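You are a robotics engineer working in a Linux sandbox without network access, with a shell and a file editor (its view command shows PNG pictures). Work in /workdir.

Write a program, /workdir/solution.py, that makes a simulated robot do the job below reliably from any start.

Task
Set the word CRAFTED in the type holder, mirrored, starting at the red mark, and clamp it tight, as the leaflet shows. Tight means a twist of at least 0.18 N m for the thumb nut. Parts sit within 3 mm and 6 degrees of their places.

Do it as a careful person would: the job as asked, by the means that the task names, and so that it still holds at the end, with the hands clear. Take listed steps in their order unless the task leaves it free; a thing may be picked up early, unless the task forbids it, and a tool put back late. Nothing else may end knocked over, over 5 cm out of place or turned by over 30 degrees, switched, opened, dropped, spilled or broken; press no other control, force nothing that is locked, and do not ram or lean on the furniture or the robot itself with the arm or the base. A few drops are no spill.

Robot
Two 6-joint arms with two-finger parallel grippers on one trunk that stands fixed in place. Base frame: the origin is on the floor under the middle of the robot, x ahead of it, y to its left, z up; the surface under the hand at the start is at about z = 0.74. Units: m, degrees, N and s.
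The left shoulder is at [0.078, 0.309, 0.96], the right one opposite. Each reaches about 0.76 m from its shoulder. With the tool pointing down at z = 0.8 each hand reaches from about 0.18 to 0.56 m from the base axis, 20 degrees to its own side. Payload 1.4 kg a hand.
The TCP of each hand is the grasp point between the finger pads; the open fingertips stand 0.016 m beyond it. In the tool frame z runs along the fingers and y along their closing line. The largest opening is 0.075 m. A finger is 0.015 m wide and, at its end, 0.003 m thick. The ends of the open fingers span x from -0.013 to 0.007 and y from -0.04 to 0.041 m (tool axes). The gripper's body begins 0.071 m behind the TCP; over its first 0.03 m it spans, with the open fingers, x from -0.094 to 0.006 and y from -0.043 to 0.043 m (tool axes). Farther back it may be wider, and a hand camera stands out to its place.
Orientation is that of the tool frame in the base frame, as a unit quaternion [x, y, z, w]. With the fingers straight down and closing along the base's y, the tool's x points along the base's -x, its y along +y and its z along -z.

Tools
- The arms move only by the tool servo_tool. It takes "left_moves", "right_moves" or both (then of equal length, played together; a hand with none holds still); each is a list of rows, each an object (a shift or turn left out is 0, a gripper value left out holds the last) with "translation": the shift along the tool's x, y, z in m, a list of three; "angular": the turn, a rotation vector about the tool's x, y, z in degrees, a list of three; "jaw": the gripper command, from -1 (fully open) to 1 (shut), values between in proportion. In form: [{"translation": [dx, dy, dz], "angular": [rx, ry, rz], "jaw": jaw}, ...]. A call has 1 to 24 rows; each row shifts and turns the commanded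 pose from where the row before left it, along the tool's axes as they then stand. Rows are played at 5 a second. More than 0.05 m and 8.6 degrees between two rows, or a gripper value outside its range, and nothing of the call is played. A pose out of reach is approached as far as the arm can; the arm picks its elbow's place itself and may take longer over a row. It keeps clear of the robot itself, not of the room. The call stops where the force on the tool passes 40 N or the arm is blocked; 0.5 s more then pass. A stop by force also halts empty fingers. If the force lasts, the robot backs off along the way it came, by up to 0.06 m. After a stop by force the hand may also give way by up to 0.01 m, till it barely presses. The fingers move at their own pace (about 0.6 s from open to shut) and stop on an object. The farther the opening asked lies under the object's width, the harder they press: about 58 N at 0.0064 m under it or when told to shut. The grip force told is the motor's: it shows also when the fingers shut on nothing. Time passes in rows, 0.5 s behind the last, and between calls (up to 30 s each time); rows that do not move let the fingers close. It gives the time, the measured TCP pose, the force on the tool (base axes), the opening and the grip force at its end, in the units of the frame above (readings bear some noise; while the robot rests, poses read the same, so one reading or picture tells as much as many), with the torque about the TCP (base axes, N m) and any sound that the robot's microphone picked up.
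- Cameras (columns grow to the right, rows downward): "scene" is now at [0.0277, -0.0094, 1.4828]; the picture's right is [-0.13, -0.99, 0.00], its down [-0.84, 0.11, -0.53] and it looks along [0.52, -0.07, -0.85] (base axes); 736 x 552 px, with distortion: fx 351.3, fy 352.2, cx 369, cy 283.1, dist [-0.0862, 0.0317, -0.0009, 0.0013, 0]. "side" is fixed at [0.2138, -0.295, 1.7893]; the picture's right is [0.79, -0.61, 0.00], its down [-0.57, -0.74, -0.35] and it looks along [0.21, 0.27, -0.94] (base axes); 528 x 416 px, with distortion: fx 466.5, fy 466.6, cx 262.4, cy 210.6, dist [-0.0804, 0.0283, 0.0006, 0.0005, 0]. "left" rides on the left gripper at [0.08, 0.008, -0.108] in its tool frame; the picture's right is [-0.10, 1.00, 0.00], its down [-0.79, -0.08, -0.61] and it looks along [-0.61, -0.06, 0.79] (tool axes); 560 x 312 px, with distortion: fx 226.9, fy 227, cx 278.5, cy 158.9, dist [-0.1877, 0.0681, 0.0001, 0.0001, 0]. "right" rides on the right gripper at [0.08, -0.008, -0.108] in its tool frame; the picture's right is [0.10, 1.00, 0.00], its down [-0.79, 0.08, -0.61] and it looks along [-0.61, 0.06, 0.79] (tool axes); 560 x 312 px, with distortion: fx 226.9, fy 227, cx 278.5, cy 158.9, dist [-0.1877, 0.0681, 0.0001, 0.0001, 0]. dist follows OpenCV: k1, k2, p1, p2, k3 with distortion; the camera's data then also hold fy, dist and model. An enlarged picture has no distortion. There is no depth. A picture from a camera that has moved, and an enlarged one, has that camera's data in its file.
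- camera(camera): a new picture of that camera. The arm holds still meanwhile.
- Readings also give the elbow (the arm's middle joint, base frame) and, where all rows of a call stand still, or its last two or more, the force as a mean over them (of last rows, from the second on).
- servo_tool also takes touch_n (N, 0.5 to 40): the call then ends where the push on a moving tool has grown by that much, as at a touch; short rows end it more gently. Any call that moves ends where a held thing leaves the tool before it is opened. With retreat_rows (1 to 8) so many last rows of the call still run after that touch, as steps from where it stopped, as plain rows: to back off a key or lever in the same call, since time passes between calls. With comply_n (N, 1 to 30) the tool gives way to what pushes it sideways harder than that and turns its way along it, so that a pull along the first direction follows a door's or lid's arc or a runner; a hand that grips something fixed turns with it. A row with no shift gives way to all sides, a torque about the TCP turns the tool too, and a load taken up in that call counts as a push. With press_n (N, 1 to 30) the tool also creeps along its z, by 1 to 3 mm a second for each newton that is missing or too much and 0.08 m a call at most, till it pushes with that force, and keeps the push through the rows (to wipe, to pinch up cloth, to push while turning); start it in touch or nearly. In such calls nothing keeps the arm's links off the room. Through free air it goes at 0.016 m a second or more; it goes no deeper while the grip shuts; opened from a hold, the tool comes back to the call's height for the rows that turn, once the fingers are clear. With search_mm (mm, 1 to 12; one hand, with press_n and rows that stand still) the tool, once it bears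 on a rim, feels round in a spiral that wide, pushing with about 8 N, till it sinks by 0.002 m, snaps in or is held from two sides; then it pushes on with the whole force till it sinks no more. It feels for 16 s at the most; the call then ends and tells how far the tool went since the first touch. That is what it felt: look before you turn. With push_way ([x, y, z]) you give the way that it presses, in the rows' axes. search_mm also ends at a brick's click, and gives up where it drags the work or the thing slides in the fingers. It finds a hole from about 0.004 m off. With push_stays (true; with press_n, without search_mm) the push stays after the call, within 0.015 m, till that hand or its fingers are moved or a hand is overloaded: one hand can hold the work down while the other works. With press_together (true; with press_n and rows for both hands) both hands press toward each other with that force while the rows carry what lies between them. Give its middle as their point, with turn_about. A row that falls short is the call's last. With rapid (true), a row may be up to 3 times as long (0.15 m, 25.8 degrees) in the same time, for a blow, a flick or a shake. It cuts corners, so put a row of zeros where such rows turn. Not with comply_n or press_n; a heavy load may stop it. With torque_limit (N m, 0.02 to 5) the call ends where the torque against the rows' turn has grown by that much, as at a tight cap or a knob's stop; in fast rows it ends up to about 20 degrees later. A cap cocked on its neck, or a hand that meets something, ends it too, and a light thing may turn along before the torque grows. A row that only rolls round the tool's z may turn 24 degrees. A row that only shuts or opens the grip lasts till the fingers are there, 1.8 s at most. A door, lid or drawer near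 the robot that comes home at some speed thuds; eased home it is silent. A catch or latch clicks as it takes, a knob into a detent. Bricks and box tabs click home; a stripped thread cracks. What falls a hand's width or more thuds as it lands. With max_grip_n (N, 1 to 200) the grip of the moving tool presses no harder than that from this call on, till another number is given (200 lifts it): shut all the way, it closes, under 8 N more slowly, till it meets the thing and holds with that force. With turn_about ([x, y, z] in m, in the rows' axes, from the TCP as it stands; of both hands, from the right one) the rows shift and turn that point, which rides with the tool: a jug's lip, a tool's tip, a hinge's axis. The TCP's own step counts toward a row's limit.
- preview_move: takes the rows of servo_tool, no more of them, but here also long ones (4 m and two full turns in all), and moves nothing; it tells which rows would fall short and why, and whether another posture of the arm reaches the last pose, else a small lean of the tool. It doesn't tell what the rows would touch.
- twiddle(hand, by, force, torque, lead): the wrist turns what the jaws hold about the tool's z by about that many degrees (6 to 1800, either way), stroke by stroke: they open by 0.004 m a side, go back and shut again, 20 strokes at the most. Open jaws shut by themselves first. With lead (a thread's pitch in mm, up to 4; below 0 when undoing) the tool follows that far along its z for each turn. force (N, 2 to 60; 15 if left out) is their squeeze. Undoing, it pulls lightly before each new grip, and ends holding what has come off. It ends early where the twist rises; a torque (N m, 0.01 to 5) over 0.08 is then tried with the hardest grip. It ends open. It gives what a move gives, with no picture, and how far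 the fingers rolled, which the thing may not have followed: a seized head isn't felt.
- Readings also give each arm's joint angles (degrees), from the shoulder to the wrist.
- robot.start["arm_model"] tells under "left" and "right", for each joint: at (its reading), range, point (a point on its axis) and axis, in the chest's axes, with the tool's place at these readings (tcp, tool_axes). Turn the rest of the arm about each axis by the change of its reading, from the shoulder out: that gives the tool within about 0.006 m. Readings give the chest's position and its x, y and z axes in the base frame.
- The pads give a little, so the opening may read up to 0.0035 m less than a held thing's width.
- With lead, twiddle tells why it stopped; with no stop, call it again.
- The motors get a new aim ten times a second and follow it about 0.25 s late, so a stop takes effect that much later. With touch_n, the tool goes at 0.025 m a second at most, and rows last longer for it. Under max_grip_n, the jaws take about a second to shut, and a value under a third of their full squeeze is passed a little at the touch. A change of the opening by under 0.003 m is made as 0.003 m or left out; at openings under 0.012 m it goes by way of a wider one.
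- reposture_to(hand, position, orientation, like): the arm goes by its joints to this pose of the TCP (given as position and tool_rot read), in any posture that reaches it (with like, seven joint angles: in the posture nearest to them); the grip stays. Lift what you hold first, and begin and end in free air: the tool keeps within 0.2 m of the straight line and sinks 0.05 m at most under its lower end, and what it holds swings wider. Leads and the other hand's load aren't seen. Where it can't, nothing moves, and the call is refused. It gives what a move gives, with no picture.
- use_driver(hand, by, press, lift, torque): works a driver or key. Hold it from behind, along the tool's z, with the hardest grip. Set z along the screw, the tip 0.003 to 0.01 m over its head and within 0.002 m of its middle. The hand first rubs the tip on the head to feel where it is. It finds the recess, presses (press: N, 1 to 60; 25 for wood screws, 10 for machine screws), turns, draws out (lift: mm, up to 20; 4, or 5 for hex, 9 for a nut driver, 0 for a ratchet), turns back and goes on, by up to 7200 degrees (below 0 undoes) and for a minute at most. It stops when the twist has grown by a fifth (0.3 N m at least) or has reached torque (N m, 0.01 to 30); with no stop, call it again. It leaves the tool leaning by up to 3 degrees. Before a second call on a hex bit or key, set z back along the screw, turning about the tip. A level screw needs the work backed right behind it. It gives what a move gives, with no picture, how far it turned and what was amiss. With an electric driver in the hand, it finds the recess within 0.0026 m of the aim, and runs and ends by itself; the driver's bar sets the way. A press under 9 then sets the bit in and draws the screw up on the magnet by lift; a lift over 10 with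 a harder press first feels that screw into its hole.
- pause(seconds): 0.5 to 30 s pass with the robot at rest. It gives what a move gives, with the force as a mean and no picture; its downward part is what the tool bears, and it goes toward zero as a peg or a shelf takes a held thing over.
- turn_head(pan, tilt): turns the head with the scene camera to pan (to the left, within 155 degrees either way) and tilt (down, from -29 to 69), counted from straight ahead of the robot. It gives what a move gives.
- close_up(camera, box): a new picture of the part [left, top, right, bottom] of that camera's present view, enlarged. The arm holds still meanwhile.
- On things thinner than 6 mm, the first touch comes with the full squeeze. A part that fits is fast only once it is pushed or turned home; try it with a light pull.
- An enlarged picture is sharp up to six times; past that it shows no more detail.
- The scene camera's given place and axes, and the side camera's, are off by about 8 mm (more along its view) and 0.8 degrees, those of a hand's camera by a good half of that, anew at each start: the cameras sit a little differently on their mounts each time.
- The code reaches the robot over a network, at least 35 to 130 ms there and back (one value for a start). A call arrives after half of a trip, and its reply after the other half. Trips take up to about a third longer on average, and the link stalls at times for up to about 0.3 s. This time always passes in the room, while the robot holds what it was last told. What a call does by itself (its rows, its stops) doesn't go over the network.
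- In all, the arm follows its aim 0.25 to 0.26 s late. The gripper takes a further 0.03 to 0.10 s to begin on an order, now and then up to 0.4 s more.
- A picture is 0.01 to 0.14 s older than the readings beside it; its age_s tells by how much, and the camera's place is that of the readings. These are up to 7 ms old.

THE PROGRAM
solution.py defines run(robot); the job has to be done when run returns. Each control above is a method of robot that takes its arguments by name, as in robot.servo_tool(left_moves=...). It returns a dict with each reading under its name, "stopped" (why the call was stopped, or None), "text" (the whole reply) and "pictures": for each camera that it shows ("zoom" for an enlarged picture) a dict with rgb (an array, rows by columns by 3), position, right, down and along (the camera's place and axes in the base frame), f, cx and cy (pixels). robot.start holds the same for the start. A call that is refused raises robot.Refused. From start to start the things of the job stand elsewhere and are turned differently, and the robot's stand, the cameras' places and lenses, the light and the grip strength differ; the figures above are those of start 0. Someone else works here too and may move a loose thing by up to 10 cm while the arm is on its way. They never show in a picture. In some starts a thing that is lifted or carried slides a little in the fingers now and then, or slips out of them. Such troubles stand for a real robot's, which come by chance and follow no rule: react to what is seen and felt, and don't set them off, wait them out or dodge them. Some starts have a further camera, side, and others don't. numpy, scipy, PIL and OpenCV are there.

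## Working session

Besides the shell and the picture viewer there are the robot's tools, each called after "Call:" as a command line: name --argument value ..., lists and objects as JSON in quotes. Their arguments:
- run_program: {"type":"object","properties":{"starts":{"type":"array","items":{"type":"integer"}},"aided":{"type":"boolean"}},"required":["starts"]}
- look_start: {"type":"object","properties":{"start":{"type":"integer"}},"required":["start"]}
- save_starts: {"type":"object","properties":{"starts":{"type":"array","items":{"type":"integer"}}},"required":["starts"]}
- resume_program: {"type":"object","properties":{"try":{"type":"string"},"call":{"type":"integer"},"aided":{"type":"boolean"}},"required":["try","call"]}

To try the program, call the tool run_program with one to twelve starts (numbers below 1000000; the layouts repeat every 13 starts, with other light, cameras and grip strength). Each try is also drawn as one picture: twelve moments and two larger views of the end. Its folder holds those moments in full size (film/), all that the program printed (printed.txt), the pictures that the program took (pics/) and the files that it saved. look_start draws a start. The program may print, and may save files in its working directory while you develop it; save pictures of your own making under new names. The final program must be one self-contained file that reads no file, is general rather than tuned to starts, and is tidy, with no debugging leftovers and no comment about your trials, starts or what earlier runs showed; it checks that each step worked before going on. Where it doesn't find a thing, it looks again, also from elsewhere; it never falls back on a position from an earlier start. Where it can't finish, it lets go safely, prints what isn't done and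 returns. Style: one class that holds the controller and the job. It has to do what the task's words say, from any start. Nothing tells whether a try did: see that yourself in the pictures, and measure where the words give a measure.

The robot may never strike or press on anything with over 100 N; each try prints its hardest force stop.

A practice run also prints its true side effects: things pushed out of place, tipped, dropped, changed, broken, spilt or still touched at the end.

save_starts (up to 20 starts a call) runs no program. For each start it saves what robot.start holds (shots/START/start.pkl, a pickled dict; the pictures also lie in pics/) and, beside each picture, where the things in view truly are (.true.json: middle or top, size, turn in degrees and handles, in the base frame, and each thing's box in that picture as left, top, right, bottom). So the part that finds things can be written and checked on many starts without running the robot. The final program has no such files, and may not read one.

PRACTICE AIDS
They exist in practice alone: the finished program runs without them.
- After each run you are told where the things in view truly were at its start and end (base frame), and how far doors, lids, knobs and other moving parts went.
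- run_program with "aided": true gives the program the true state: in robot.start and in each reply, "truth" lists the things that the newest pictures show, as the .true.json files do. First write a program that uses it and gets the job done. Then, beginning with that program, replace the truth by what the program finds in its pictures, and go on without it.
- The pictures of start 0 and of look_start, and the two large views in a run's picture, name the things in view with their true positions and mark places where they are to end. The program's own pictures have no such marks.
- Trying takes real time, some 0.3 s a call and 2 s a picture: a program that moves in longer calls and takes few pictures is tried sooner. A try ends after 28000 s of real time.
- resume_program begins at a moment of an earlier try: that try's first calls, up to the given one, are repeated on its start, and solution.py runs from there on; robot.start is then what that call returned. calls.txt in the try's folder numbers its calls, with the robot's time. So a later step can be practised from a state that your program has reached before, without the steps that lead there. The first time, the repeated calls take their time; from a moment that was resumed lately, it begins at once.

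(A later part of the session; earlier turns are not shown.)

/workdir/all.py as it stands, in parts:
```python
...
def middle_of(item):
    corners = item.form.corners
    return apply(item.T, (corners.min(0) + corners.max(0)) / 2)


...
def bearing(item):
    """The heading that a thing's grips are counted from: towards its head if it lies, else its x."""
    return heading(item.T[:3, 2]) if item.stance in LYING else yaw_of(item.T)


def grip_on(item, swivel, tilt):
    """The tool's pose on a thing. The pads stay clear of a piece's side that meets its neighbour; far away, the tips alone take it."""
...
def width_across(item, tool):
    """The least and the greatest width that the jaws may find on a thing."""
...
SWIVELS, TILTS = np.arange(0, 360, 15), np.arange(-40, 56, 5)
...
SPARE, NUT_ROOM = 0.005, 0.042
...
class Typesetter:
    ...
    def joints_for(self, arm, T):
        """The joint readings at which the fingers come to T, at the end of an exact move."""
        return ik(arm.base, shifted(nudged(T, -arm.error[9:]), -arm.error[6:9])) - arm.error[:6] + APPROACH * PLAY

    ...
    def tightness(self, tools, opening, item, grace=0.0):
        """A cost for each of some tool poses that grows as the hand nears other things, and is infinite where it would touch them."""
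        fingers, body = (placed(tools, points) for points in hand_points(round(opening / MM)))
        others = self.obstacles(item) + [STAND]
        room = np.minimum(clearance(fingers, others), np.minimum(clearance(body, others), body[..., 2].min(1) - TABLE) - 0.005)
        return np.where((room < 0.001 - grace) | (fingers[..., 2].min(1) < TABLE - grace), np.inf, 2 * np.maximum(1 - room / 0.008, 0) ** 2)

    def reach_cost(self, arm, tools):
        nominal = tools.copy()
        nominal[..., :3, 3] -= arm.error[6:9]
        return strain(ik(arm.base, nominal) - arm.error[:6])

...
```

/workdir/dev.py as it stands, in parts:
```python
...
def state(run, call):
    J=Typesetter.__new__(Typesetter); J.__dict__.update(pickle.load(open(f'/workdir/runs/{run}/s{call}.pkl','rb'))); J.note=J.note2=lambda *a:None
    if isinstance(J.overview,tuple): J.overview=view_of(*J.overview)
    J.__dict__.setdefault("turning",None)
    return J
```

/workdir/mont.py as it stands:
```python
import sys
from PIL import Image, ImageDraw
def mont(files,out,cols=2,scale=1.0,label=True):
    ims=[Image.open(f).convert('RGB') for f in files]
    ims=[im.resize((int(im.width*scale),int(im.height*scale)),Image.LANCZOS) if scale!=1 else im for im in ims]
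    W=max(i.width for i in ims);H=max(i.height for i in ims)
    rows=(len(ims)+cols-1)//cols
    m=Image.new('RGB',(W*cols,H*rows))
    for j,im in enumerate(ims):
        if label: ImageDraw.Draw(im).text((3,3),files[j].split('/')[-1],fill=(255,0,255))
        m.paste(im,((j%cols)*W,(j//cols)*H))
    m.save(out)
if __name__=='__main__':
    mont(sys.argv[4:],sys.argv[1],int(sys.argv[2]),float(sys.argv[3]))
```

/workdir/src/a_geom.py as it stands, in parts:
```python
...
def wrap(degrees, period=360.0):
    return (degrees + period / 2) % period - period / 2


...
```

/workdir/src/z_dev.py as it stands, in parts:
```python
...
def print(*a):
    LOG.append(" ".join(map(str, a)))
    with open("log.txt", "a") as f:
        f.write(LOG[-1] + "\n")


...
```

```bash
cd /workdir; cat src/h_hands.py
```

```text
    # ------------------------------------------------------------ taking and putting

    def check_face(self, item, view):
        """Make sure from close by that a standing letter is the one it was taken for, and turned as it seemed."""
        if item.name in GLYPHS and item.stance == "upright":
            face = apply(item.T, [0, 0, 0.03])
            match = read_face(view, face, face[2], 0.002, item.name)
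            self.note("face", item.name, match.name, match.score, wrap(match.yaw - yaw_of(item.T)))
            if match.score > 0.55 and (match.name != item.name or abs(wrap(match.yaw - yaw_of(item.T))) > 45):
                setback(f"the {item.name} reads as something else from close by")

    def take(self, arm, item, grip):
        """Pick a thing up; grip is the tool's pose in the thing's frame."""
        least, most = width_across(item, item.T @ grip)
        item.sure = False
        self.hover(arm, self.joints_for(arm, item.T @ grip), jaw=jaw_for(most + 2 * SPARE))
        view = self.glance(arm, middle_of(item), 1.5 if item.name == "plate" else 2.4)
        if not self.look(arm, item, 0.018, view):
            setback(f"the {item.name} isn't where it was")
        self.check_face(item, view)
        for attempt in range(6):
            self.settle(arm, self.joints_for(arm, item.T @ grip), 0.0018, 0.0013)
            if not self.look(arm, item, 0.005, self.glance(arm, middle_of(item), 1.5 if item.name == "plate" else 3.5)):
                setback(f"the {item.name} isn't between the fingers")
            miss = gap(item.T @ grip, self.tool(arm))[:3] / (1 + 0.12 * attempt)
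            self.note2("take", item.name, (miss * 1e3).round(1))
            if abs(miss[2]) < 0.0013 and np.linalg.norm(miss[:2]) < 0.002:
                break
        else:
            setback(f"the fingers don't get to the {item.name}")
        self.set_jaw(arm, 0, max_grip_n=40)
        if not least - 0.004 < arm.opening < most + 0.001:
            self.note("opening", arm.opening, least, most)
            setback(f"the grip on the {item.name} is wrong")
        arm.held, arm.hold, arm.hold_known = item, hold_on(item, self.tool(arm)), False
        item.T = self.tool(arm) @ arm.hold
        self.loose = [other for other in self.loose if other is not item]
        self.relax(arm)
        self.move(arm, self.upwards(arm, 0.02, 0.005))
        if arm.opening < least - 0.004:
            setback(f"the {item.name} slipped out")

    def lower(self, arm, depth):
        """Go down by depth and a little more; gives how much of the depth is left, below 0 if nothing bears the hand."""
        start = fk(arm.base, arm.read)[2, 3]
        self.move(arm, self.upwards(arm, -depth - 0.008, 0.003))
        return depth - (start - fk(arm.base, arm.read)[2, 3])

    def let_go(self, arm):
        self.relax(arm)
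        self.set_jaw(arm, min(arm.opening + 2 * SPARE, 0.075))
        arm.held = None
        self.move(arm, self.upwards(arm, 0.03, 0.006))

    def feasible(self, arm, tool):
        """Whether the hand can bring what it holds to this pose of the tool."""
        return np.isfinite(self.reach_cost(arm, tool[None]) + self.tightness(tool[None], arm.opening, arm.held, 0.002))[0]

    def set_down(self, arm, rest):
        """Put the held thing down at about this pose. If it has slid in the fingers, the hand turns to make up for it where it can."""
        tool = rest @ inv(arm.hold)
        self.travel(arm, self.joints_for(arm, tool))
        if self.look_at_held(arm, self.glance(arm, self.tool(arm)[:3, 3], 1.3 if arm.held.name == "plate" else 3)):
            tool = rest @ inv(arm.hold) if self.feasible(arm, rest @ inv(arm.hold)) else tool
        feet = [apply(T, arm.held.form.corners)[:, 2].min() for T in (rest, tool @ arm.hold)]
        self.settle(arm, lifted(arm.base, self.joints_for(arm, tool), 0.008 + feet[0] - feet[1]))
        if self.lower(arm, 0.008) < -0.005:
            self.lower(arm, 0.0)
        self.let_go(arm)

    # ------------------------------------------------------------ setting things in the holder

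    def offset(self, arm, place):
        """The held thing's pose as seen from its place in the holder."""
        return inv(self.holder.T @ place) @ self.tool(arm) @ arm.hold

    def sight_place(self, arm):
        """Measure the holder and the held thing in one picture."""
        view = self.glance(arm, (self.tool(arm) @ arm.hold)[:3, 3], 1.3 if arm.held.name == "plate" else 2.0)
        if not self.look_at_held(arm, view):
            setback(f"the {arm.held.name} isn't in the fingers as it should be")
        if not self.look(arm, self.holder, 0.008, view):
            setback("the holder isn't where it was")

    def line_up(self, arm, place, height, tolerance):
        """Hold the thing at a height over its place in the holder, within a tolerance along and across the slot."""
        marks = np.array([(-STUD_AT, 0, 0), (STUD_AT, 0, 0)]) * MM * (arm.held.name == "plate")
        for attempt in range(8):
            if not self.feasible(arm, shifted(self.holder.T @ place, 0.003 * UP) @ inv(arm.hold)):
                setback(f"the {arm.held.name} can't be set the way it is held")
            self.settle(arm, self.joints_for(arm, shifted(self.holder.T @ place, height * UP) @ inv(arm.hold)), min(tolerance), 0.002)
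            self.sight_place(arm)
            offset = self.offset(arm, place)
            self.note("line_up", arm.held.name, gap(pose(), offset))
            if np.all(np.abs(apply(offset, marks) - marks)[:, :2] < np.multiply(tolerance, 1 + 0.12 * attempt)) and lean_of(offset) < 3 + attempt / 2:
                return
        setback(f"the {arm.held.name} doesn't line up")

    def slide(self, arm, by):
        """Lead the held piece along the slot towards the red mark."""
        self.relax(arm)
        tool = self.tool(arm)
        start = self.joints_for(arm, tool) - arm.read
        steps = between(np.zeros(3), self.holder.T[:3, 0] * by - 0.001 * UP, int(by / 0.002) + 1)
        self.move(arm, [self.joints_for(arm, shifted(tool, step)) - start for step in steps])

    def set_piece(self, arm, place):
        """Lower the held piece into the slot beside the last one and slide it up to that."""
        name = arm.held.name
        for _ in range(4):
            if name == SPACER:
                self.line_up(arm, place, 0.033, (0.001, 0.0015))
            self.line_up(arm, place, 0.015, (0.001 if name == SPACER else 0.003, 0.0009))
            left = self.lower(arm, self.offset(arm, place)[2, 3])
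            self.note("lowered", left)
            if left < 0.004:
                self.slide(arm, packed(name)[0, 3] - place[0, 3] + 0.008)
                return self.let_go(arm)
            self.relax(arm)
        setback(f"the {name} doesn't go into the slot")

    def set_plate(self, arm, place):
        """Lower the held plate over the row and the studs until the fingertips rest on the holder."""
        self.line_up(arm, place, 0.0195, (0.002, 0.002))
        for _ in range(6):
            self.line_up(arm, place, 0.0145, (0.0008, 0.0008))
            left = self.lower(arm, self.offset(arm, place)[2, 3])
            self.sight_place(arm)
            offset = self.offset(arm, place)
            self.note("lowered", left, gap(pose(), offset))
            if left < 0.004 and lean_of(offset) < 3:
                return self.let_go(arm)
            self.relax(arm)
        setback("the plate doesn't go over the studs")

    def set_nut(self, arm, place):
        """Put the held nut on its stud. Where it lands on the stud's top, that known height corrects its seen distance."""
        for _ in range(8):
            self.line_up(arm, place, 0.0075, (0.0008, 0.0008))
            self.lower(arm, self.offset(arm, place)[2, 3] - 0.002)
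            self.sight_place(arm)
            seen = self.offset(arm, place)[:3, 3]
            ray = self.offset(arm, place)[:3, :3] @ (inv(arm.hold) @ arm.eye)[:3, 3]
            height = seen[2] - ray[2] * (seen[:2] @ ray[:2]) / (ray[:2] @ ray[:2])
            self.note("nut lowered", (seen * 1e3).round(1), height)
            if height < 0.0016 and np.linalg.norm(seen[:2]) < 0.0025:
                return self.let_go(arm)
            step = ray / ray[2] * np.clip((STUD_TOP - THREAD_START) * MM - seen[2], -0.002, 0.002)
            arm.hold = arm.hold @ pose(step @ self.offset(arm, place)[:3, :3])
            self.relax(arm)
        setback("the nut doesn't go on its stud")

    def entry(self, name):
        """Where in the holder a piece is lowered: some way from the last one, as far as there is room."""
        edge = apply(inv(self.holder.T), self.row[-1].T[:3, 3])[0] / MM - WIDTHS[self.row[-1].name] / 2 if self.row else SLOT_END
        return pose(np.array([max(edge - 6 - WIDTHS[name] / 2, (edge - SLOT_END) / 2), 0, SLOT_FLOOR]) * MM)

    def advance(self, item, place, finish):
        """Make one move with a thing: to its place in the holder, where finish sets it, or else to a free spot."""
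        goal = self.holder.T @ place
        move = self.plan_plate(item, goal) if item is self.plate else self.plan(item, goal, finish is not None)
        if move is None:
            item.sure = False
            setback(f"no hand can get at the {item.name}")
        arm = move.arm
        self.note("advance", item.name, item.stance, arm.name, "direct" if move.rest is None else (move.rest[:2, 3].round(2), round(yaw_of(move.rest))), self.joints_for(arm, item.T @ move.grip).round().tolist())
        self.take(arm, item, move.grip)
        arm.refuge = self.refuge(arm, item)
        if move.rest is not None:
            self.set_down(arm, move.rest)
            self.detours += 1
            return
        self.hover(arm, self.joints_for(arm, self.holder.T @ place @ inv(arm.hold)))
        if item.name != "plate":
            self.look_at_held(arm, self.glance(arm, self.tool(arm)[:3, 3], 3.5))
        self.sight_place(arm)
        finish(arm, place)

    # ------------------------------------------------------------ tightening

    def sweep(self, plan, start, end, sink=0.0):
        """Joints that turn the fingers round the nut from one heading to another, sinking meanwhile."""
        steps = between(np.array([start, 0]), np.array([end, sink]), int(abs(end - start) / 7.6) + 1)
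        return [self.joints_for(plan.arm, shifted(self.stroke_pose(plan.nut, yaw, plan.tilt), -depth * UP)) for yaw, depth in steps]

    def sight_nut(self, plan, reach):
        """Measure the holder and the nut on its stud; gives the nut's height in the holder (mm)."""
        view = self.glance(plan.arm, plan.nut.T[:3, 3], 2.0)
        if not (self.look(plan.arm, self.holder, reach, view) and self.look(plan.arm, plan.nut, 0.003, view)):
            setback("the nut isn't on its stud")
        return (inv(self.holder.T) @ plan.nut.T)[2, 3] / MM

    def wind_back(self, plan):
        """Bring the open fingers round the nut to the beginning of a stroke; gives the nut's height."""
        arm = plan.arm
        self.move(arm, self.sweep(plan, heading(-self.tool(arm)[:3, 0]), plan.first))
        height = self.sight_nut(plan, 0.005)
        for _ in range(3):
            start, = self.sweep(plan, plan.first, plan.first)
            if np.linalg.norm(gap(fk(arm.base, start), fk(arm.base, arm.read))[:3]) < 0.003:
                break
            self.settle(arm, start)
            height = self.sight_nut(plan, 0.005)
        return height

    def grip_nut(self, arm, force):
        self.set_jaw(arm, 0, max_grip_n=force)
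        if not 0.021 < arm.opening < 0.029:
            self.note("opening", arm.opening)
            setback("the grip on the nut is wrong")

    def run_down(self, plan):
        """Spin the nut down in quick strokes under a light grip, until it is near the plate or sinks no more."""
        heights, stroke = [self.wind_back(plan)], (plan.first - plan.last) / 360
        while heights[-1] > NUT_DOWN and (len(heights) < 6 or heights[-6] - heights[-1] > 2 * stroke):
            self.grip_nut(plan.arm, 25)
            self.move(plan.arm, self.sweep(plan, plan.first, plan.last, 0.002))
            self.set_jaw(plan.arm, NUT_ROOM)
            heights.append(self.wind_back(plan))
        self.note("heights", np.round(heights, 1).tolist())

    def feel_stroke(self, plan, stride):
        """One stroke under the full grip, in steps that get small as it resists. Gives the greatest twist beyond the joints' friction."""
        arm, yaw, twists = plan.arm, plan.first - 12, [0.0]
        self.move(arm, self.sweep(plan, plan.first, yaw))
        friction = np.clip(self.reply[arm.name + "_torque"][2], 0.06, 0.2)
        self.grip_nut(arm, 200)
        while yaw > plan.last and twists[-1] < TWIST and sum(twist > 0.1 for twist in twists) < 16:
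            step = stride if twists[-1] < 0.08 else 3
            self.move(arm, self.sweep(plan, yaw, yaw - step))
            yaw -= step
            twists.append(self.reply[arm.name + "_torque"][2] - friction)
        self.note("twists", friction, np.round(twists[1:], 2).tolist())
        self.relax(arm)
        self.set_jaw(arm, NUT_ROOM)
        return max(twists)

    def screw_down(self, side):
        """Turn a nut down its stud until it is tight on the plate."""
        plan = self.plan_strokes(self.nuts[side]) or setback("no hand can turn the nut")
        arm = plan.arm
        self.hover(arm, self.sweep(plan, plan.first, plan.first)[0], jaw=jaw_for(NUT_ROOM))
        self.sight_nut(plan, 0.018)
        self.turning = plan.nut
        self.settle(arm, self.sweep(plan, plan.first, plan.first)[0])
        self.run_down(plan)
        for _ in range(int(1100 / (plan.first - plan.last))):
            twist = self.feel_stroke(plan, 3 if side in self.tight else 7)
            height = self.wind_back(plan)
            self.note("stroke", twist, height)
            if twist > 0.8 * TWIST:
                if height > NUT_DOWN + 0.7:
                    setback("the nut binds before it is down")
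                return self.tight.append(side)
        setback("the nut doesn't get tight")

    # ------------------------------------------------------------ the order of the work

    def missing(self):
        """The steps that aren't done yet, in their order."""
        steps = [f"set the {name}" for name in ROW[len(self.row):]] + ["put the plate on"] * (not self.plate_on)
        return steps + ["put a nut on"] * (2 - len(self.nuts)) + ["tighten a nut"] * (len(TIGHTENING) - len(self.tight))

    def next_step(self):
        """Make the next move of the job. What lies on the holder and doesn't belong there yet is cleared away first."""
        if len(self.nuts) == 2:
            return self.screw_down(TIGHTENING[len(self.tight)])
        self.tight = []
        if len(self.row) < len(ROW):
            place, finish = self.entry(ROW[len(self.row)]), self.set_piece
            item = self.find(ROW[len(self.row)], self.holder.T)
        elif not self.plate_on:
            place, finish = pose([0, 0, (PLATE_SEAT + 3) * MM]), self.set_plate
            item = self.plate or self.look_around() or self.plate or setback("the plate is not to be seen")
        else:
            place, finish = pose([(-1 if 1 in self.nuts else 1) * STUD_AT * MM, 0, THREAD_START * MM]), self.set_nut
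            item = self.find("nut", self.holder.T @ place)
        for other in self.loose:
            if other is not item and other.name != "unknown" and other.support > 0.5 and self.on_holder(other, 0):
                return self.advance(other, place, None)
        return self.advance(item, place, finish)

    def free_hands(self):
        """Put down what a hand still holds, and open fingers that are shut on something."""
        for arm in self.arms:
            if arm.held and arm.opening > 0.006 and arm.refuge is not None:
                rest, arm.refuge = arm.refuge, None
                self.relax(arm)
                self.set_down(arm, rest)
            elif arm.held or self.reply[arm.name + "_gripper_force"] > 5:
                self.let_go(arm)

    def work(self):
        fewest = len(self.missing())
        while self.stalls < PATIENCE:
            detours = self.detours
            try:
                self.free_hands()
                self.survey()
                self.note("survey", len(self.missing()), [(item.name, item.stance[0], round(item.support, 2)) for item in self.loose if item.stance != "upright" or not item.sure])
                if not self.missing():
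                    return
                if len(self.missing()) < fewest:
                    fewest, self.stalls, self.detours, detours = len(self.missing()), 0, 0, 0
                for arm in self.arms:
                    self.calibrate(arm)
                self.next_step()
            except (InterruptedError, self.robot.Refused) as trouble:
                print(f"Looking again, as {trouble}.")
            self.stalls += self.detours == detours or self.detours > 4
        self.give_up()

    def give_up(self):
        """Leave the hands empty and clear, and tell what isn't done."""
        for _ in range(4):
            with suppress(InterruptedError, self.robot.Refused):
                self.free_hands()
                for arm in self.arms:
                    self.park(arm)
        print("Not done:", ", ".join(self.missing()) or "the last look at the work")
```

```bash
cd /workdir; cat src/c_find.py src/z_dev.py; cat exp.py mk.sh lg.sh dev.py t_plan.py
```

```text
# ---------------------------------------------------------------- finding things in the head's pictures

PATCH = 0.5 * MM
FACE_ANGLES = np.arange(0, 360, 6)
STANCES = {"upright": np.eye(3), "side": turn("y", 90), "front": turn("y", 98) @ turn("z", 90), "head": turn("y", 180)}
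LYING = ("side", "front")


def thing(name, form, T, stance="upright", doubt=spread_of([0.0015, 0.0015, 0.0007], [0.2, 0.2, 2.5]), support=0.0):
    """Something in the room. doubt is the covariance of its pose, tried lists the names that were found not to fit it."""
    return Record(identity=object(), name=name, form=form, T=T, stance=stance, doubt=doubt, support=support, sure=False, tried=[])


def kinds_of(name):
    """The ways in which a thing may rest, as (name, shape, stance). A letter that doesn't stand is just a brass piece of its width."""
    if name == "nut":
        return [(name, nut_shape(), stance) for stance in ("upright", "side")]
    fallen = ("brass", piece_shape("brass", WIDTHS[name])) if name in GLYPHS else (name, piece_shape(name))
    return [(name, piece_shape(name), "upright")] + [(*fallen, stance) for stance in (*LYING, "head")]


def block(name, outline, height, slant=(0, 0)):
    """An obstacle over an outline on the table (m); its top may be shifted by slant."""
    corners = [(*(p + np.multiply(k, slant)), TABLE + k * height) for p in outline for k in (0, 1)]
    corners = np.array(corners) / MM
    return thing(name, Record(hulls=[planes_of(corners)], tones=[0], corners=corners * MM), pose())


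def middle_of(item):
    corners = item.form.corners
    return apply(item.T, (corners.min(0) + corners.max(0)) / 2)


def resting(form, stance, place, yaw):
    """The pose of a shape that rests with its middle over a place on the ground."""
    R = turn("z", yaw) @ stance
    middle = R @ (form.corners.min(0) + form.corners.max(0)) / 2
    return pose([place[0] - middle[0], place[1] - middle[1], place[2] - (form.corners @ R[2]).min()], R)


def materials(view, cloth):
    """Masks of what the picture shows, told by each pixel's colour beside that of the table's cloth."""
    level = np.log(cv2.GaussianBlur(view.rgb, (0, 0), 0.7) + 4) - np.log(cloth + 4)
    warm, cold = level[..., 0] - level[..., 1], level[..., 2] - level[..., 1]
    red = (warm > 0.65) & (cold > -0.35)
    return Record(green=(warm < 0.09) & (np.abs(cold) < 0.09), red=red, brass=(cold < -0.42) & ~red,
                  wood=(warm > 0.2) & (cold < -0.04) & (cold > -0.42) & ~red,
                  grey=(warm + cold > 0.15) & (cold > 0.03) & ~red, light=level[..., 1])


def morph(mask, operation, size):
    return cv2.morphologyEx(mask.astype(np.uint8), operation, cv2.getStructuringElement(cv2.MORPH_ELLIPSE, (size, size))) > 0


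def blobs(mask, least=1):
    """The pixel lists of a mask's connected parts, the largest first."""
    count, labels, stats, _ = cv2.connectedComponentsWithStats(mask.astype(np.uint8))
    order = sorted(range(1, count), key=lambda k: -stats[k, 4])
    return [np.argwhere(labels == k)[:, ::-1].astype(float) for k in order if stats[k, 4] >= least]


def filled(view, pixels, margin=0):
    """The mask of the convex hull of some pixels, widened by margin."""
    mask = np.zeros(view.rgb.shape[:2], np.uint8)
    cv2.fillConvexPoly(mask, cv2.convexHull(np.round(np.clip(pixels, -9000, 9000)).astype(np.int32)), 1)
    return morph(mask, cv2.MORPH_DILATE, 2 * margin + 1)


def silhouette(view, item, margin=0):
    return filled(view, project(view, apply(item.T, item.form.corners)), margin)


def oblong(view, pixels, z):
    """Middle, direction of the long side, length and corners of the rectangle around pixels at height z."""
    rectangle = cv2.minAreaRect((on_plane(view, pixels, z)[:, :2] / MM).astype(np.float32))
    middle, (a, b), angle = rectangle
    return Record(middle=np.array(middle) * MM, yaw=angle + 90 * (b > a), length=max(a, b) * MM, width=min(a, b) * MM,
                  corners=cv2.boxPoints(rectangle).astype(float) * MM)


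def fit(view, form, T, spread, covers=(), reach=0.0, reaches=(5, 4, 3, 2, 2)):
    """Fit one shape to one picture, after a search within reach (m) if one is given."""
    start = best_shift(view, form, T, covers, reach)[1] if reach else T
    return refine([(view, [(form, pose())])], start, T, spread, covers, reaches)


def slopes(image):
    return np.stack([cv2.Sobel(image, cv2.CV_32F, *order, scale=0.125) for order in ((1, 0), (0, 1))])


@cache
def face_patterns():
    """The brightness slopes of each letter's face at each angle, as rows of unit length."""
    rows = []
    for outlines in GLYPHS.values():
        for angle in FACE_ANGLES:
            mask = np.zeros((160, 160), np.uint8)
            corners = [np.array(outline) * MM @ turn("z", angle)[:2, :2].T * 4 / PATCH + 79.5 for outline in outlines]
            cv2.fillPoly(mask, [np.round(16 * c).astype(np.int32) for c in corners], 255, shift=4)
            face = cv2.resize(mask, (40, 40), interpolation=cv2.INTER_AREA).astype(np.float32)
            rows.append(unit(slopes(cv2.GaussianBlur(face, (0, 0), 0.8)).ravel()))
    return np.array(rows, np.float32)


def read_face(view, place, z, reach, expected=None):
    """The letter that best matches a face at height z within reach of a place, with its score, middle and yaw."""
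    n = int(reach / PATCH)
    steps = (np.arange(-n - 20, n + 20) + 0.5) * PATCH
    x, y = np.meshgrid(place[0] + steps, place[1] + steps)
    soft = sample(view.soft, project(view, np.stack([x, y, np.full_like(x, z)], -1)))
    slope = slopes(soft[..., 1] - 0.3 * soft[..., 2])
    slope /= np.sqrt((slope ** 2).sum(0) + 0.25 ** 2)
    windows = sliding_window_view(slope, (2, 40, 40)).reshape((2 * n + 1) ** 2, -1)
    scores = (face_patterns() @ windows.T).reshape(len(GLYPHS), len(FACE_ANGLES), 2 * n + 1, 2 * n + 1) / 20
    name, score = max(zip(GLYPHS, scores), key=lambda pair: pair[1].max() + 0.05 * (pair[0] == expected))
    angle, row, column = np.unravel_index(score.argmax(), score.shape)
    return Record(name=name, score=float(score.max()), yaw=FACE_ANGLES[angle], place=np.array(place[:2]) + (np.array([column, row]) - n) * PATCH)


def locate(view, form, T, spread, covers, reach, axis=UP):
    """The best fit of a shape near pose T; where the first try is poor, it is tried turned about an axis, nearer and farther."""
    size = np.ptp(form.corners, axis=0).max()
    swing, depth = min(np.degrees(0.006 / size), 10), unit(T[:3, 3] - view.T[:3, 3]) * reach / 3
    best = None
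    for angle, nearer in ((0, 0), (1, 0), (-1, 0), (0, 1), (0, -1), (2, 0), (-2, 0), (1, 1), (-1, 1), (1, -1), (-1, -1)):
        start = nudged(T, np.r_[depth * nearer, np.radians(swing * angle) * np.asarray(axis)])
        start = best_shift(view, form, start, covers, reach)[1]
        found = refine([(view, [(form, pose())])], start, T, spread, covers, (9, 8, 6, 5, 4, 3, 2, 2))
        if best is None or found.support > best.support:
            best = found
        if best.support > 0.66:
            break
    return best


def cloth_colour(view):
    """The colour of the table's cloth: the median of the greenest pixels."""
    rgb = cv2.GaussianBlur(view.rgb, (0, 0), 2)[::3, ::3].reshape(-1, 3)
    green = np.log((rgb[:, 1] + 4) ** 2 / (rgb[:, 0] + 4) ** 1.5 / (rgb[:, 2] + 4) ** 0.5)
    tint = np.log(rgb[:, 2] + 4) - np.log(rgb[:, 1] + 4)
    chosen = green > np.quantile(green, 0.85) - 0.04
    return np.median(rgb[chosen & (np.abs(tint - np.median(tint[chosen])) < 0.1)], 0)


def sight_of(view, closer):
    """A wide view sorted into materials, with the part that shows the table; closer takes a close view of a point."""
    seen = materials(view, cloth_colour(view))
    table = morph(filled(view, blobs(morph(seen.green, cv2.MORPH_OPEN, 5))[0]), cv2.MORPH_ERODE, 9)
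    table &= on_plane(view, np.indices(table.shape)[::-1].transpose(1, 2, 0), TABLE)[..., 0] > 0.25
    return Record(view=view, materials=seen, table=table, closer=closer, close_views=[])


def dark_bars(sight):
    """Rectangles around the long dark things."""
    seen = sight.materials
    dark = morph((seen.red | ~seen.green & ~seen.brass & (seen.light < -0.12)) & sight.table, cv2.MORPH_OPEN, 3)
    bars = [oblong(sight.view, pixels, TABLE + 0.016) for pixels in blobs(dark, 500)]
    return [bar for bar in bars if 0.19 < bar.length < 0.3]


def close_view(sight, point):
    """A close view that shows the point well inside; a new one is only taken if none does."""
    for view in sight.close_views:
        if inside(view, project(view, point), 0.035 * view.f / np.linalg.norm(point - view.T[:3, 3])):
            return view
    sight.close_views.append(sight.closer(point))
    return sight.close_views[-1]


def differences(before, view):
    """Where a view differs from an earlier one of the same camera pose."""
    if before is None:
        return np.ones(view.rgb.shape[:2], bool)
    change = cv2.GaussianBlur(np.log(view.rgb + 12) - np.log(before.rgb + 12), (0, 0), 1.0)
    return np.abs(change - np.median(change, (0, 1))).max(2) > 0.11


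import pickle, time, sys, builtins
LOG = []


def print(*a):
    LOG.append(" ".join(map(str, a)))
    with open("log.txt", "a") as f:
        f.write(LOG[-1] + "\n")


plain_locate = locate


def locate(view, form, T, spread, covers, reach, axis=UP):
    r = plain_locate(view, form, T, spread, covers, reach, axis)
    Dev.found = r
    with open("looks.pkl", "ab") as f:
        pickle.dump(dict(call=view.call, viewT=view.T, form=form, T=T, spread=spread, covers=covers, reach=reach, axis=axis, found=r, by=sys._getframe(1).f_code.co_name), f)
    return r


np.set_printoptions(precision=2, suppress=True, linewidth=200)


def overlay(view, parts, covers=()):
    im = view.rgb[:, :, ::-1].astype(np.uint8).copy()
    for k, (form, T) in enumerate(parts):
        idx = visible_edges(view, form, T, covers)
        for p in project(view, apply(T, form.points[idx]))[::2]:
            cv2.circle(im, (int(p[0] * 16), int(p[1] * 16)), 8, [(255, 0, 255), (0, 255, 255), (255, 255, 0)][k % 3], -1, cv2.LINE_AA, 4)
    return im


class Dev(Typesetter):
    count = 0
    calls = 0
    loud = False
    truth = []

    def note(self, *a):
        out = []
        for v in a:
            if isinstance(v, np.ndarray) and v.shape == (6,):
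                v = np.r_[v[:3] * 1e3, np.degrees(v[3:])].round(1)
            out.append(round(v, 4) if isinstance(v, float) else v)
        print(f"[{self.calls} t{self.reply['t']:.0f}]", *out)

    def note2(self, *a):
        if self.loud or a[0] in ("stud", "take") or (a[0] == "row" and a[1] in ROW[len(self.row):][:1] and len(self.row) >= self.known - 1): self.note(*a)

    known = 0

    def survey(self):
        self.known = len(self.row) + 1
        super().survey()
        if self.overview is not None:
            v = self.overview; im = v.rgb[:, :, ::-1].astype(np.uint8).copy()
            for it in self.obstacles():
                h = cv2.convexHull(project(v, apply(it.T, it.form.corners)).astype(np.int32))
                cv2.polylines(im, [h], True, (255, 0, 255))
                if it in self.loose: cv2.putText(im, it.name[:2], tuple(map(int, h[:, 0].min(0) - [0, 3])), 0, 0.4, (255, 255, 255))
            cv2.imwrite(f"v{self.calls:04d}_survey.jpg", im)
        self.dump(f"s{self.calls}.pkl")

    def call(self, control, **k):
        self.calls += 1
        r = super().call(control, **k)
        if r.get("truth"):
            self.truth = r["truth"]
        extra = {a: b for a, b in r.items() if control not in ("close_up", "camera") and not a.startswith(("left_", "right_", "chest", "head", "text", "pictures", "truth", "stop")) and a != "t" and "allow a turn" not in a}
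        if extra:
            self.note("EXTRA", control, str(extra)[:300])
        if r.get("stopped"):
            self.note("STOP", control, r["stopped"])
        if "sound" in r.get("text", "") or "heard" in r.get("text", ""):
            self.note("SOUND", [l for l in r["text"].split("\n") if "sound" in l or "heard" in l])
        return r

    def snap(self, tag, view, parts, covers=()):
        self.count += 1
        cv2.imwrite(f"v{self.calls:04d}_{tag}.jpg", overlay(view, parts, covers), [cv2.IMWRITE_JPEG_QUALITY, 90])

    def true_of(self, item):
        m = middle_of(item)
        c = [t for t in self.truth if "board" not in t["name"] and "centre" in t]
        return min(c, key=lambda t: np.linalg.norm(m - t["centre"])) if c else None

    def look(self, arm, item, reach, view):
        before, tool = item.T, self.tool(arm)
        r = super().look(arm, item, reach, view)
        view.T = self.tool(arm) @ arm.eye
        t = self.true_of(item) if item is not self.holder else None
        if t:
            last = self.__dict__.setdefault("lasts", {}).get(t["name"])
            if last and last[0] > self.calls - 14 and np.linalg.norm(np.subtract(last[1], t["centre"])) > 0.0015:
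                self.note("MOVED", t["name"], (np.subtract(t["centre"], last[1]) * 1e3).round())
            self.lasts[t["name"]] = (self.calls, t["centre"])
        if self.loud or not r or self.found.support < 0.58: self.note("look", arm.name[0], item.name, "ok" if r else "FAIL", round(self.found.support, 2), self.found.count, "item", gap(before, item.T), "tool", gap(tool, self.tool(arm)))
        self.snap("look_" + item.name, view, [(self.assembly(item), item.T)], self.covers(arm, item))
        return r

    def look_at_held(self, arm, view):
        tool, item = self.tool(arm), arm.held
        before = arm.hold
        r = super().look_at_held(arm, view)
        if self.loud or not r or np.linalg.norm(gap(before, arm.hold)[:3]) > 0.002: self.note("held", item.name, "ok" if r else "FAIL", round(self.found.support, 2), gap(before, arm.hold))
        self.snap("held_" + item.name, view, [(item.form, tool @ arm.hold)], self.covers(arm, item))
        return r

    def dump(self, name="state.pkl"):
        d = {k: v for k, v in self.__dict__.items() if k not in ("robot", "reply", "efforts", "overview")}
        v = self.overview
        d["overview"] = v and (dict(rgb=v.rgb.astype(np.uint8), f=v.f, cx=v.centre[0], cy=v.centre[1]), v.T)
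        pickle.dump(d, open(name, "wb"))

    def zoom(self, *a):
        view = super().zoom(*a)
        view.call = self.calls
        return view

    def verdict(self):
        self.head_view(OVERVIEW, 1.3)
        h = [t for t in self.truth if t["name"] == "type holder"]
        out = []
        for t in self.truth * bool(h):
            p = apply(inv(flat([*h[0]["centre"][:2], TABLE], h[0]["yaw"])), t["centre"]) / MM
            if abs(p[0]) < 125 and abs(p[1]) < 35 and t is not h[0]:
                out.append(f"{t['name'].split()[-1]}({p[0]:.0f},{p[1]:.0f},{p[2]:.0f})")
        self.note("end", " ".join(out))
        troubles = [l[18:-1] for l in LOG if l.startswith("Looking again")]
        builtins.print(f"cpu {time.process_time():.0f}; setbacks {len(troubles)}: " + "; ".join(f"{t} x{troubles.count(t)}" for t in dict.fromkeys(troubles))[:400], [l for l in LOG if l.startswith("Not done")])

    @classmethod
    def load(cls, robot, path, calls=0):
        J = cls.__new__(cls)
        J.__dict__.update(pickle.load(open("/workdir/runs/" + path, "rb")))
        J.robot, J.reply = robot, robot.start
        J.overview = J.overview and view_of(*J.overview)
        for k, v in Typesetter(Record(start=pickle.load(open("/workdir/shots/0/start.pkl", "rb")))).__dict__.items():
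            J.__dict__.setdefault(k, v)
        if "t" not in J.reply:
            J.call("pause", seconds=0.5)
        return J

    def resync(self):
        for arm in self.arms:
            p, r = self.reply[arm.name + "_position"], self.reply[arm.name + "_tool_rot"]
            arm.aim = self.reading(arm.name); arm.goal = ik(arm.base, arm.aim); arm.way = np.zeros(6); arm.lag = LAG_ON.copy(); arm.slack = np.zeros(6)
            self.call("reposture_to", hand=arm.name, position=p, orientation=r)

    def tell(self, tag, arm):
        r = self.reply
        lines = [l for l in r["text"].split("\n") if not l.startswith(("left_", "right_", "chest", "head", "t:", "truth")) and "allow a turn" not in l]
        self.note(tag, (self.tool(arm)[:3, 3] * 1e3).round(1), r[arm.name + "_ft_force"], r[arm.name + "_torque"], arm.opening, arm.read.round(1).tolist(), " | ".join(lines)[:420])

    def peek(self, names, tag="peek", point=None):
        v = self.head_view(self.holder.T[:3, 3] if point is None else point, 5.5)
        self.snap(tag, v, [])
        self.note([(t["name"], t["centre"], t.get("yaw"), t.get("tilt")) for t in self.truth if any(n in t["name"] for n in names) and apart(t["centre"], self.holder.T) < 0.15])

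    def follow(self, arm, path, jaw=None, **options):
        before = arm.read
        r = super().follow(arm, path, jaw, **options)
        with open("moves.pkl", "ab") as f:
            pickle.dump(dict(arm=arm.name, before=before, path=np.array(path), way=arm.way, lag=arm.lag, read=arm.read, held=arm.held and arm.held.name,
                             by=sys._getframe(2).f_code.co_name), f)
        return r


def run(robot):
    J = Dev(robot)
    J.work()
    J.verdict()
#!/bin/sh
cat src/[a-y]_*.py src/z_dev.py ${1:-exp.py} > solution.py
python3 -m py_compile solution.py
#!/bin/sh
# lg.sh run_start [pattern-to-drop]
grep -v "EXTRA close_up" runs/$1/log.txt | sed 's/out of reach, approached as far as the arm can/OOR/; s/EXTRA servo_tool//' | grep -v "${2:- face }" | cut -c1-${W:-190}
import sys,pickle,glob,json,time
exec(compile(''.join(open(f).read() for f in sorted(glob.glob('/workdir/src/[a-y]_*.py'))),'/workdir/all.py','exec'))
open('/workdir/all.py','w').write(''.join(open(f).read() for f in sorted(glob.glob('/workdir/src/[a-y]_*.py'))))
from plot import grid,plot
np.set_printoptions(precision=4,suppress=True,linewidth=170)
def draw(view,parts,T,covers=(),im=None,col=(255,0,255),z=1):
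    if im is None: im=cv2.resize(view.rgb[:,:,::-1].astype(np.uint8),None,fx=z,fy=z,interpolation=cv2.INTER_CUBIC).copy()
    for form,place in parts:
        idx=visible_edges(view,form,T@place,covers)
        for p in project(view,apply(T@place,form.points[idx])):
            cv2.circle(im,(int(((p[0]+.5)*z-.5)*16),int(((p[1]+.5)*z-.5)*16)),10,col,-1,cv2.LINE_AA,4)
    return im
def shapefit(make,par,groups,iters=4,reach=3):
    """groups: list of dict(views,T,covers,prior,spread,kw)"""
    from scipy.spatial import cKDTree
    keys=list(par)
    for it in range(iters):
        A=np.eye(len(keys))*0.5;bb=np.zeros(len(keys))
        for g in groups:
            kw=g.get('kw',{})
            form=make(**par,**kw)
            kws=g.get('kws',[kw]*len(g['views']))
            r=refine([(v,[(make(**par,**k),np.eye(4))]) for v,k in zip(g['views'],kws)],g['T'],g['T'],g['spread'],g.get('covers',()),reaches=(4,3,2,2)); g['T']=T=r.T; g['support']=r.support
            Js=[];o=[];w=[]
            for view,kw in zip(g['views'],kws):
                form=make(**par,**kw)
                D=[]
                for k in keys:
                    f2=make(**{**par,k:par[k]+0.01},**kw)
                    d,i=cKDTree(np.c_[f2.points,np.abs(f2.tangents)*1e-4]).query(np.c_[form.points,np.abs(form.tangents)*1e-4])
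                    dd=(f2.points[i]-form.points)/0.01; dd[d>5e-5]=0; D.append(dd)
                D=np.array(D)
                idx=visible_edges(view,form,T,g.get('covers',()))
                if not len(idx): continue
                world,pix,nor=edge_pixels(view,T,form.points[idx],form.tangents[idx])
                off,cl=edge_offsets(view,pix,nor,reach)
                depth=apply(inv(view.T),world)[:,2:]
                pull=np.c_[nor*view.f,-((pix-view.centre)*nor).sum(1)]/depth@view.T[:3,:3].T
                Js.append(np.c_[pull,np.cross(world-T[:3,3],pull),np.einsum('kni,ni->nk',D[:,idx]@T[:3,:3].T,pull)]);o.append(off);w.append(cl/(1+(off/(0.4*reach))**2))
            J=np.concatenate(Js);o=np.concatenate(o);w=np.concatenate(w)
            H=J.T@(J*w[:,None]);gv=J.T@(w*o); Hp=np.linalg.inv(H[:6,:6]+np.linalg.inv(g['spread']))
            A+=H[6:,6:]-H[6:,:6]@Hp@H[:6,6:]; bb+=gv[6:]-H[6:,:6]@Hp@gv[:6]
        d=np.linalg.solve(A,bb)
        par={k:par[k]+d[i] for i,k in enumerate(keys)}
    print({k:(round(float(par[k]),2),round(float(np.sqrt(np.linalg.inv(A)[i,i])),2)) for i,k in enumerate(keys)},[round(g['support'],2) for g in groups])
    return par

def tool(l,h): return pose(l['read'][h+'_position'],Rotation.from_quat(l['read'][h+'_tool_rot']).as_matrix())
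def state(run, call):
    J=Typesetter.__new__(Typesetter); J.__dict__.update(pickle.load(open(f'/workdir/runs/{run}/s{call}.pkl','rb'))); J.note=J.note2=lambda *a:None
    if isinstance(J.overview,tuple): J.overview=view_of(*J.overview)
    J.__dict__.setdefault("turning",None)
    return J
from dev import *
from tru import things
from t_survey import Fake
def world(st):
    r=Fake(st);J=Typesetter(r);J.note2=lambda *a:None;J.park=lambda a:(setattr(a,'read',np.array([40*a.outward,-5,105,73,0,0])),setattr(a,'parked',True));J.survey();J.note=lambda *a:None
    return J
def show(J,item,place,out):
    for step in range(4):
        t0=time.time();m=J.plan_plate(item,J.holder.T@place) if item.name=='plate' else J.plan(item,J.holder.T@place,True)
        if m is None: out.append(f'{item.name}:NONE');return
        T=item.T@m.grip; q=J.joints_for(m.arm,T); tilt=np.degrees(np.arcsin(-T[2,0]))
        sw=wrap(heading(-T[:3,0])-bearing(item))
        if m.rest is None:
            q2=J.joints_for(m.arm,J.holder.T@place@m.grip)
            out.append(f"{item.name}:{m.arm.name[0]}t{tilt:.0f}e{q[2]:.0f}/{q2[2]:.0f}");break
        out.append(f"{item.name}{'' if item.stance=='upright' else '_'+item.stance}>{m.arm.name[0]}s{sw:.0f}t{tilt:.0f}/{np.degrees(np.arcsin(-(m.rest@inv(hold_on(item,T)))[2,0])):.0f}e{q[2]:.0f}/{J.joints_for(m.arm,m.rest@inv(hold_on(item,T)))[2]:.0f}")
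        T=m.rest
        if lean_of(T)<30:
            item.T=flat([*T[:2,3],TABLE],yaw_of(T));item.stance='upright'
        else: item.T=T
    J.loose=[o for o in J.loose if o is not item]
if __name__=='__main__':
  for st in map(int,sys.argv[1:]):
    J=world(st);out=[];t0=time.time()
    for name in ROW:
        c=[i for i in J.loose if i.name==name] or [i for i in J.loose if i.name=='brass']
        it=c[0];it.name=name;it.form=piece_shape(name)
        show(J,it,J.entry(name),out)
        J.row.append(thing(name,piece_shape(name),J.holder.T@packed(name)))
    show(J,J.plate,pose([0,0,0.025]),out); J.plate.T=J.holder.T@pose([0,0,0.02])
    for side,nut in zip((-1,1),[i for i in J.loose if i.name=='nut']):
        place=pose([side*STUD_AT*MM,0,0.0315]);show(J,nut,place,out)
        nut.T=J.holder.T@pose([side*STUD_AT*MM,0,0.024]);J.nuts[side]=nut
        s=J.plan_strokes(nut);out.append(s and f"[{s.arm.name[0]} t{s.tilt} {s.first-s.last:.0f}]" or '[NONE]')
    print(st,round(time.time()-t0),' '.join(out))
```

```bash
cd /workdir; W=200 ./lg.sh 026_start21 | head -70; ls runs/026_start21 | head -80
```

```text
[15 t9] survey 14 [('brass', 's', 0.77)]
[45 t74] advance C upright left direct [8.0, 38.0, 109.0, 3.0, -27.0, 40.0]
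[51 t88] take C [1.  0.7 0.6]
[62 t112] line_up C [-0.1 -0.6 14.5 -0.1 -0.2  0.1]
[63 t114] lowered -0.0003
[73 t127] row C 0.85 0.2 -0.6
[79 t127] survey 13 [('brass', 's', 0.76)]
[82 t140] advance brass side left (array([0.36, 0.09]), -77) [-3.0, 70.0, 47.0, 32.0, 6.0, -8.0]
[93 t179] take brass [-0.8  0.6 -1.8]
[99 t199] take brass [-0.6  0.   0.6]
[103 t206] STOP servo_tool stopped in row 5 (left hand): the held thing left the tool; the commanded pose is now the measured one
Looking again, as the left arm stopped in row 5 (left hand): the held thing left the tool; the commanded pose is now the measured one.
[111 t215] survey 13 [('brass', 's', 0.86)]
Looking again, as no hand can get at the brass.
[118 t236] survey 13 [('brass', 's', 0.83)]
Looking again, as no hand can get at the brass.
[125 t255] survey 13 [('brass', 's', 0.72)]
Looking again, as no hand can get at the brass.
[133 t274] survey 13 [('brass', 's', 0.81)]
Looking again, as no hand can get at the brass.
[142 t294] survey 13 [('brass', 's', 0.7)]
Looking again, as no hand can get at the brass.
[151 t315] survey 13 [('brass', 's', 0.69)]
Looking again, as no hand can get at the brass.
[160 t336] survey 13 [('brass', 's', 0.78)]
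Looking again, as no hand can get at the brass.
[168 t355] survey 13 [('brass', 's', 0.7)]
Looking again, as no hand can get at the brass.
[176 t374] survey 13 [('brass', 's', 0.7)]
Looking again, as no hand can get at the brass.
Not done: set the R, set the A, set the F, set the T, set the E, set the D, set the spacer, put the plate on, put a nut on, put a nut on, tighten a nut, tighten a nut, tighten a nut
[182 t394] end c(51,1,25)
calls.txt
film
film.png
log.txt
looks.pkl
moves.pkl
pics
printed.txt
s111.pkl
s118.pkl
s125.pkl
s133.pkl
s142.pkl
s15.pkl
s151.pkl
s160.pkl
s168.pkl
s176.pkl
s79.pkl
solution.py
v0015_survey.jpg
v0025_look_holder.jpg
v0028_look_holder.jpg
v0040_look_holder.jpg
v0043_look_holder.jpg
v0048_look_C.jpg
v0051_look_C.jpg
v0057_held_C.jpg
v0058_held_C.jpg
v0058_look_holder.jpg
v0062_held_C.jpg
v0062_look_holder.jpg
v0079_survey.jpg
v0086_look_brass.jpg
v0093_look_brass.jpg
v0099_look_brass.jpg
v0111_survey.jpg
v0118_survey.jpg
v0125_survey.jpg
v0133_survey.jpg
v0142_survey.jpg
v0151_survey.jpg
v0160_survey.jpg
v0168_survey.jpg
v0176_survey.jpg
```

```bash
cd /workdir; python3 mont.py /tmp/m.png 2 1.0 runs/026_start21/v0079_survey.jpg runs/026_start21/v0111_survey.jpg runs/026_start21/v0099_look_brass.jpg runs/026_start21/v0093_look_brass.jpg
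cat > /tmp/d1.py <<'E'
import sys; sys.path.insert(0,'/workdir')
from dev import *
J=state('026_start21',111)
for it in J.loose: print(it.name,it.stance,middle_of(it).round(3),round(bearing(it)),it.sure, it.support)
for a in J.arms: print(a.name,a.error.round(3))
it=[i for i in J.loose if i.name=='brass'][0]
for k,sw in enumerate(SWIVELS):
    tools=np.array([grip_on(it,sw,t) for t in TILTS])
    r=J.reach_cost(J.arms[0],tools); ti=J.tightness(tools,width_across(it,tools[0])[1]+2*SPARE,it)
    q=J.joints_for(J.arms[0],tools[0])
    print(sw,round(wrap(bearing(it)+sw)),[(t,round(a,1),round(b,1)) for t,a,b in zip(TILTS,r,ti) if np.isfinite(a)])
E
python3 /tmp/d1.py
```

```text
E upright [0.412 0.283 0.755] -11 True 1.0467184782028198
A upright [0.431 0.154 0.755] 36 True 0.9697436094284058
G upright [0.55  0.274 0.761] -94 True 0.9942368268966675
D upright [0.613 0.251 0.761] -1 True 1.0690594911575317
P upright [0.497 0.274 0.761] 89 True 0.9049620628356934
F upright [0.61  0.176 0.761] -113 True 0.9267190098762512
nut upright [ 0.376 -0.118  0.745] 0 True 0.6361377657582848
nut upright [ 0.515 -0.248  0.751] -2 True 0.7257952182074655
spacer upright [ 0.46  -0.093  0.753] 15 True 0.7297639870315251
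brass side [0.64  0.3   0.753] 73 False 0.8553140712619461
T upright [0.55  0.212 0.761] 89 True 0.8681375900038816
left [ 0.921  0.488 -0.226  0.493 -1.455  0.244  0.01   0.009  0.002  0.     0.     0.    -0.     0.     0.   ]
right [-0.164 -0.228 -0.803 -1.095  0.346  2.179  0.001  0.006 -0.     0.    -0.    -0.     0.     0.001 -0.001]
0 73 []
15 88 []
30 103 []
45 118 [(np.int64(-40), np.float64(0.9), np.float64(0.6)), (np.int64(-35), np.float64(0.7), np.float64(0.6)), (np.int64(-30), np.float64(0.7), np.float64(0.6)), (np.int64(-25), np.float64(0.9), np.float64(0.6)), (np.int64(-20), np.float64(1.3), np.float64(0.6)), (np.int64(-15), np.float64(2.4), np.float64(0.6))]
60 133 []
75 148 []
90 163 []
105 178 []
120 -167 []
135 -152 []
150 -137 []
165 -122 []
180 -107 []
195 -92 []
210 -77 []
225 -62 [(np.int64(30), np.float64(2.7), np.float64(0.6)), (np.int64(35), np.float64(0.7), np.float64(0.6)), (np.int64(40), np.float64(0.1), np.float64(0.6)), (np.int64(45), np.float64(0.0), np.float64(inf)), (np.int64(50), np.float64(0.0), np.float64(inf)), (np.int64(55), np.float64(0.0), np.float64(inf))]
240 -47 [(np.int64(25), np.float64(1.0), np.float64(0.6)), (np.int64(30), np.float64(0.0), np.float64(0.6)), (np.int64(35), np.float64(0.0), np.float64(0.6)), (np.int64(40), np.float64(0.0), np.float64(0.6)), (np.int64(45), np.float64(0.0), np.float64(0.6)), (np.int64(50), np.float64(0.0), np.float64(0.6)), (np.int64(55), np.float64(0.0), np.float64(inf))]
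255 -32 [(np.int64(20), np.float64(3.1), np.float64(0.6)), (np.int64(25), np.float64(0.1), np.float64(0.6)), (np.int64(30), np.float64(0.0), np.float64(0.6)), (np.int64(35), np.float64(0.0), np.float64(0.6)), (np.int64(40), np.float64(0.0), np.float64(0.6)), (np.int64(45), np.float64(0.0), np.float64(0.6)), (np.int64(50), np.float64(0.0), np.float64(0.6)), (np.int64(55), np.float64(0.0), np.float64(inf))]
270 -17 [(np.int64(20), np.float64(1.4), np.float64(0.6)), (np.int64(25), np.float64(0.0), np.float64(0.6)), (np.int64(30), np.float64(0.0), np.float64(0.6)), (np.int64(35), np.float64(0.0), np.float64(0.6)), (np.int64(40), np.float64(0.0), np.float64(0.6)), (np.int64(45), np.float64(0.0), np.float64(0.6)), (np.int64(50), np.float64(0.0), np.float64(0.6)), (np.int64(55), np.float64(0.0), np.float64(inf))]
285 -2 [(np.int64(20), np.float64(1.0), np.float64(0.6)), (np.int64(25), np.float64(0.0), np.float64(0.6)), (np.int64(30), np.float64(0.0), np.float64(0.6)), (np.int64(35), np.float64(0.0), np.float64(0.6)), (np.int64(40), np.float64(0.0), np.float64(inf)), (np.int64(45), np.float64(0.0), np.float64(inf)), (np.int64(50), np.float64(0.0), np.float64(inf)), (np.int64(55), np.float64(0.0), np.float64(inf))]
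300 13 [(np.int64(20), np.float64(1.3), np.float64(0.6)), (np.int64(25), np.float64(0.0), np.float64(0.6)), (np.int64(30), np.float64(0.0), np.float64(0.6)), (np.int64(35), np.float64(0.0), np.float64(0.6)), (np.int64(40), np.float64(0.0), np.float64(inf)), (np.int64(45), np.float64(0.0), np.float64(inf)), (np.int64(50), np.float64(0.0), np.float64(inf)), (np.int64(55), np.float64(0.0), np.float64(inf))]
315 28 [(np.int64(20), np.float64(2.5), np.float64(0.6)), (np.int64(25), np.float64(0.0), np.float64(0.6)), (np.int64(30), np.float64(0.0), np.float64(0.6)), (np.int64(35), np.float64(0.0), np.float64(0.6)), (np.int64(40), np.float64(0.0), np.float64(0.6)), (np.int64(45), np.float64(0.0), np.float64(0.6)), (np.int64(50), np.float64(0.0), np.float64(0.6)), (np.int64(55), np.float64(0.0), np.float64(inf))]
330 43 [(np.int64(25), np.float64(0.6), np.float64(0.6)), (np.int64(30), np.float64(0.0), np.float64(0.6)), (np.int64(35), np.float64(0.0), np.float64(0.6)), (np.int64(40), np.float64(0.0), np.float64(1.4)), (np.int64(45), np.float64(0.0), np.float64(inf)), (np.int64(50), np.float64(0.0), np.float64(inf)), (np.int64(55), np.float64(0.0), np.float64(inf))]
345 58 [(np.int64(30), np.float64(1.3), np.float64(0.6)), (np.int64(35), np.float64(0.2), np.float64(0.6)), (np.int64(40), np.float64(0.0), np.float64(0.6)), (np.int64(45), np.float64(0.0), np.float64(0.6)), (np.int64(50), np.float64(0.0), np.float64(inf)), (np.int64(55), np.float64(0.0), np.float64(inf))]
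```

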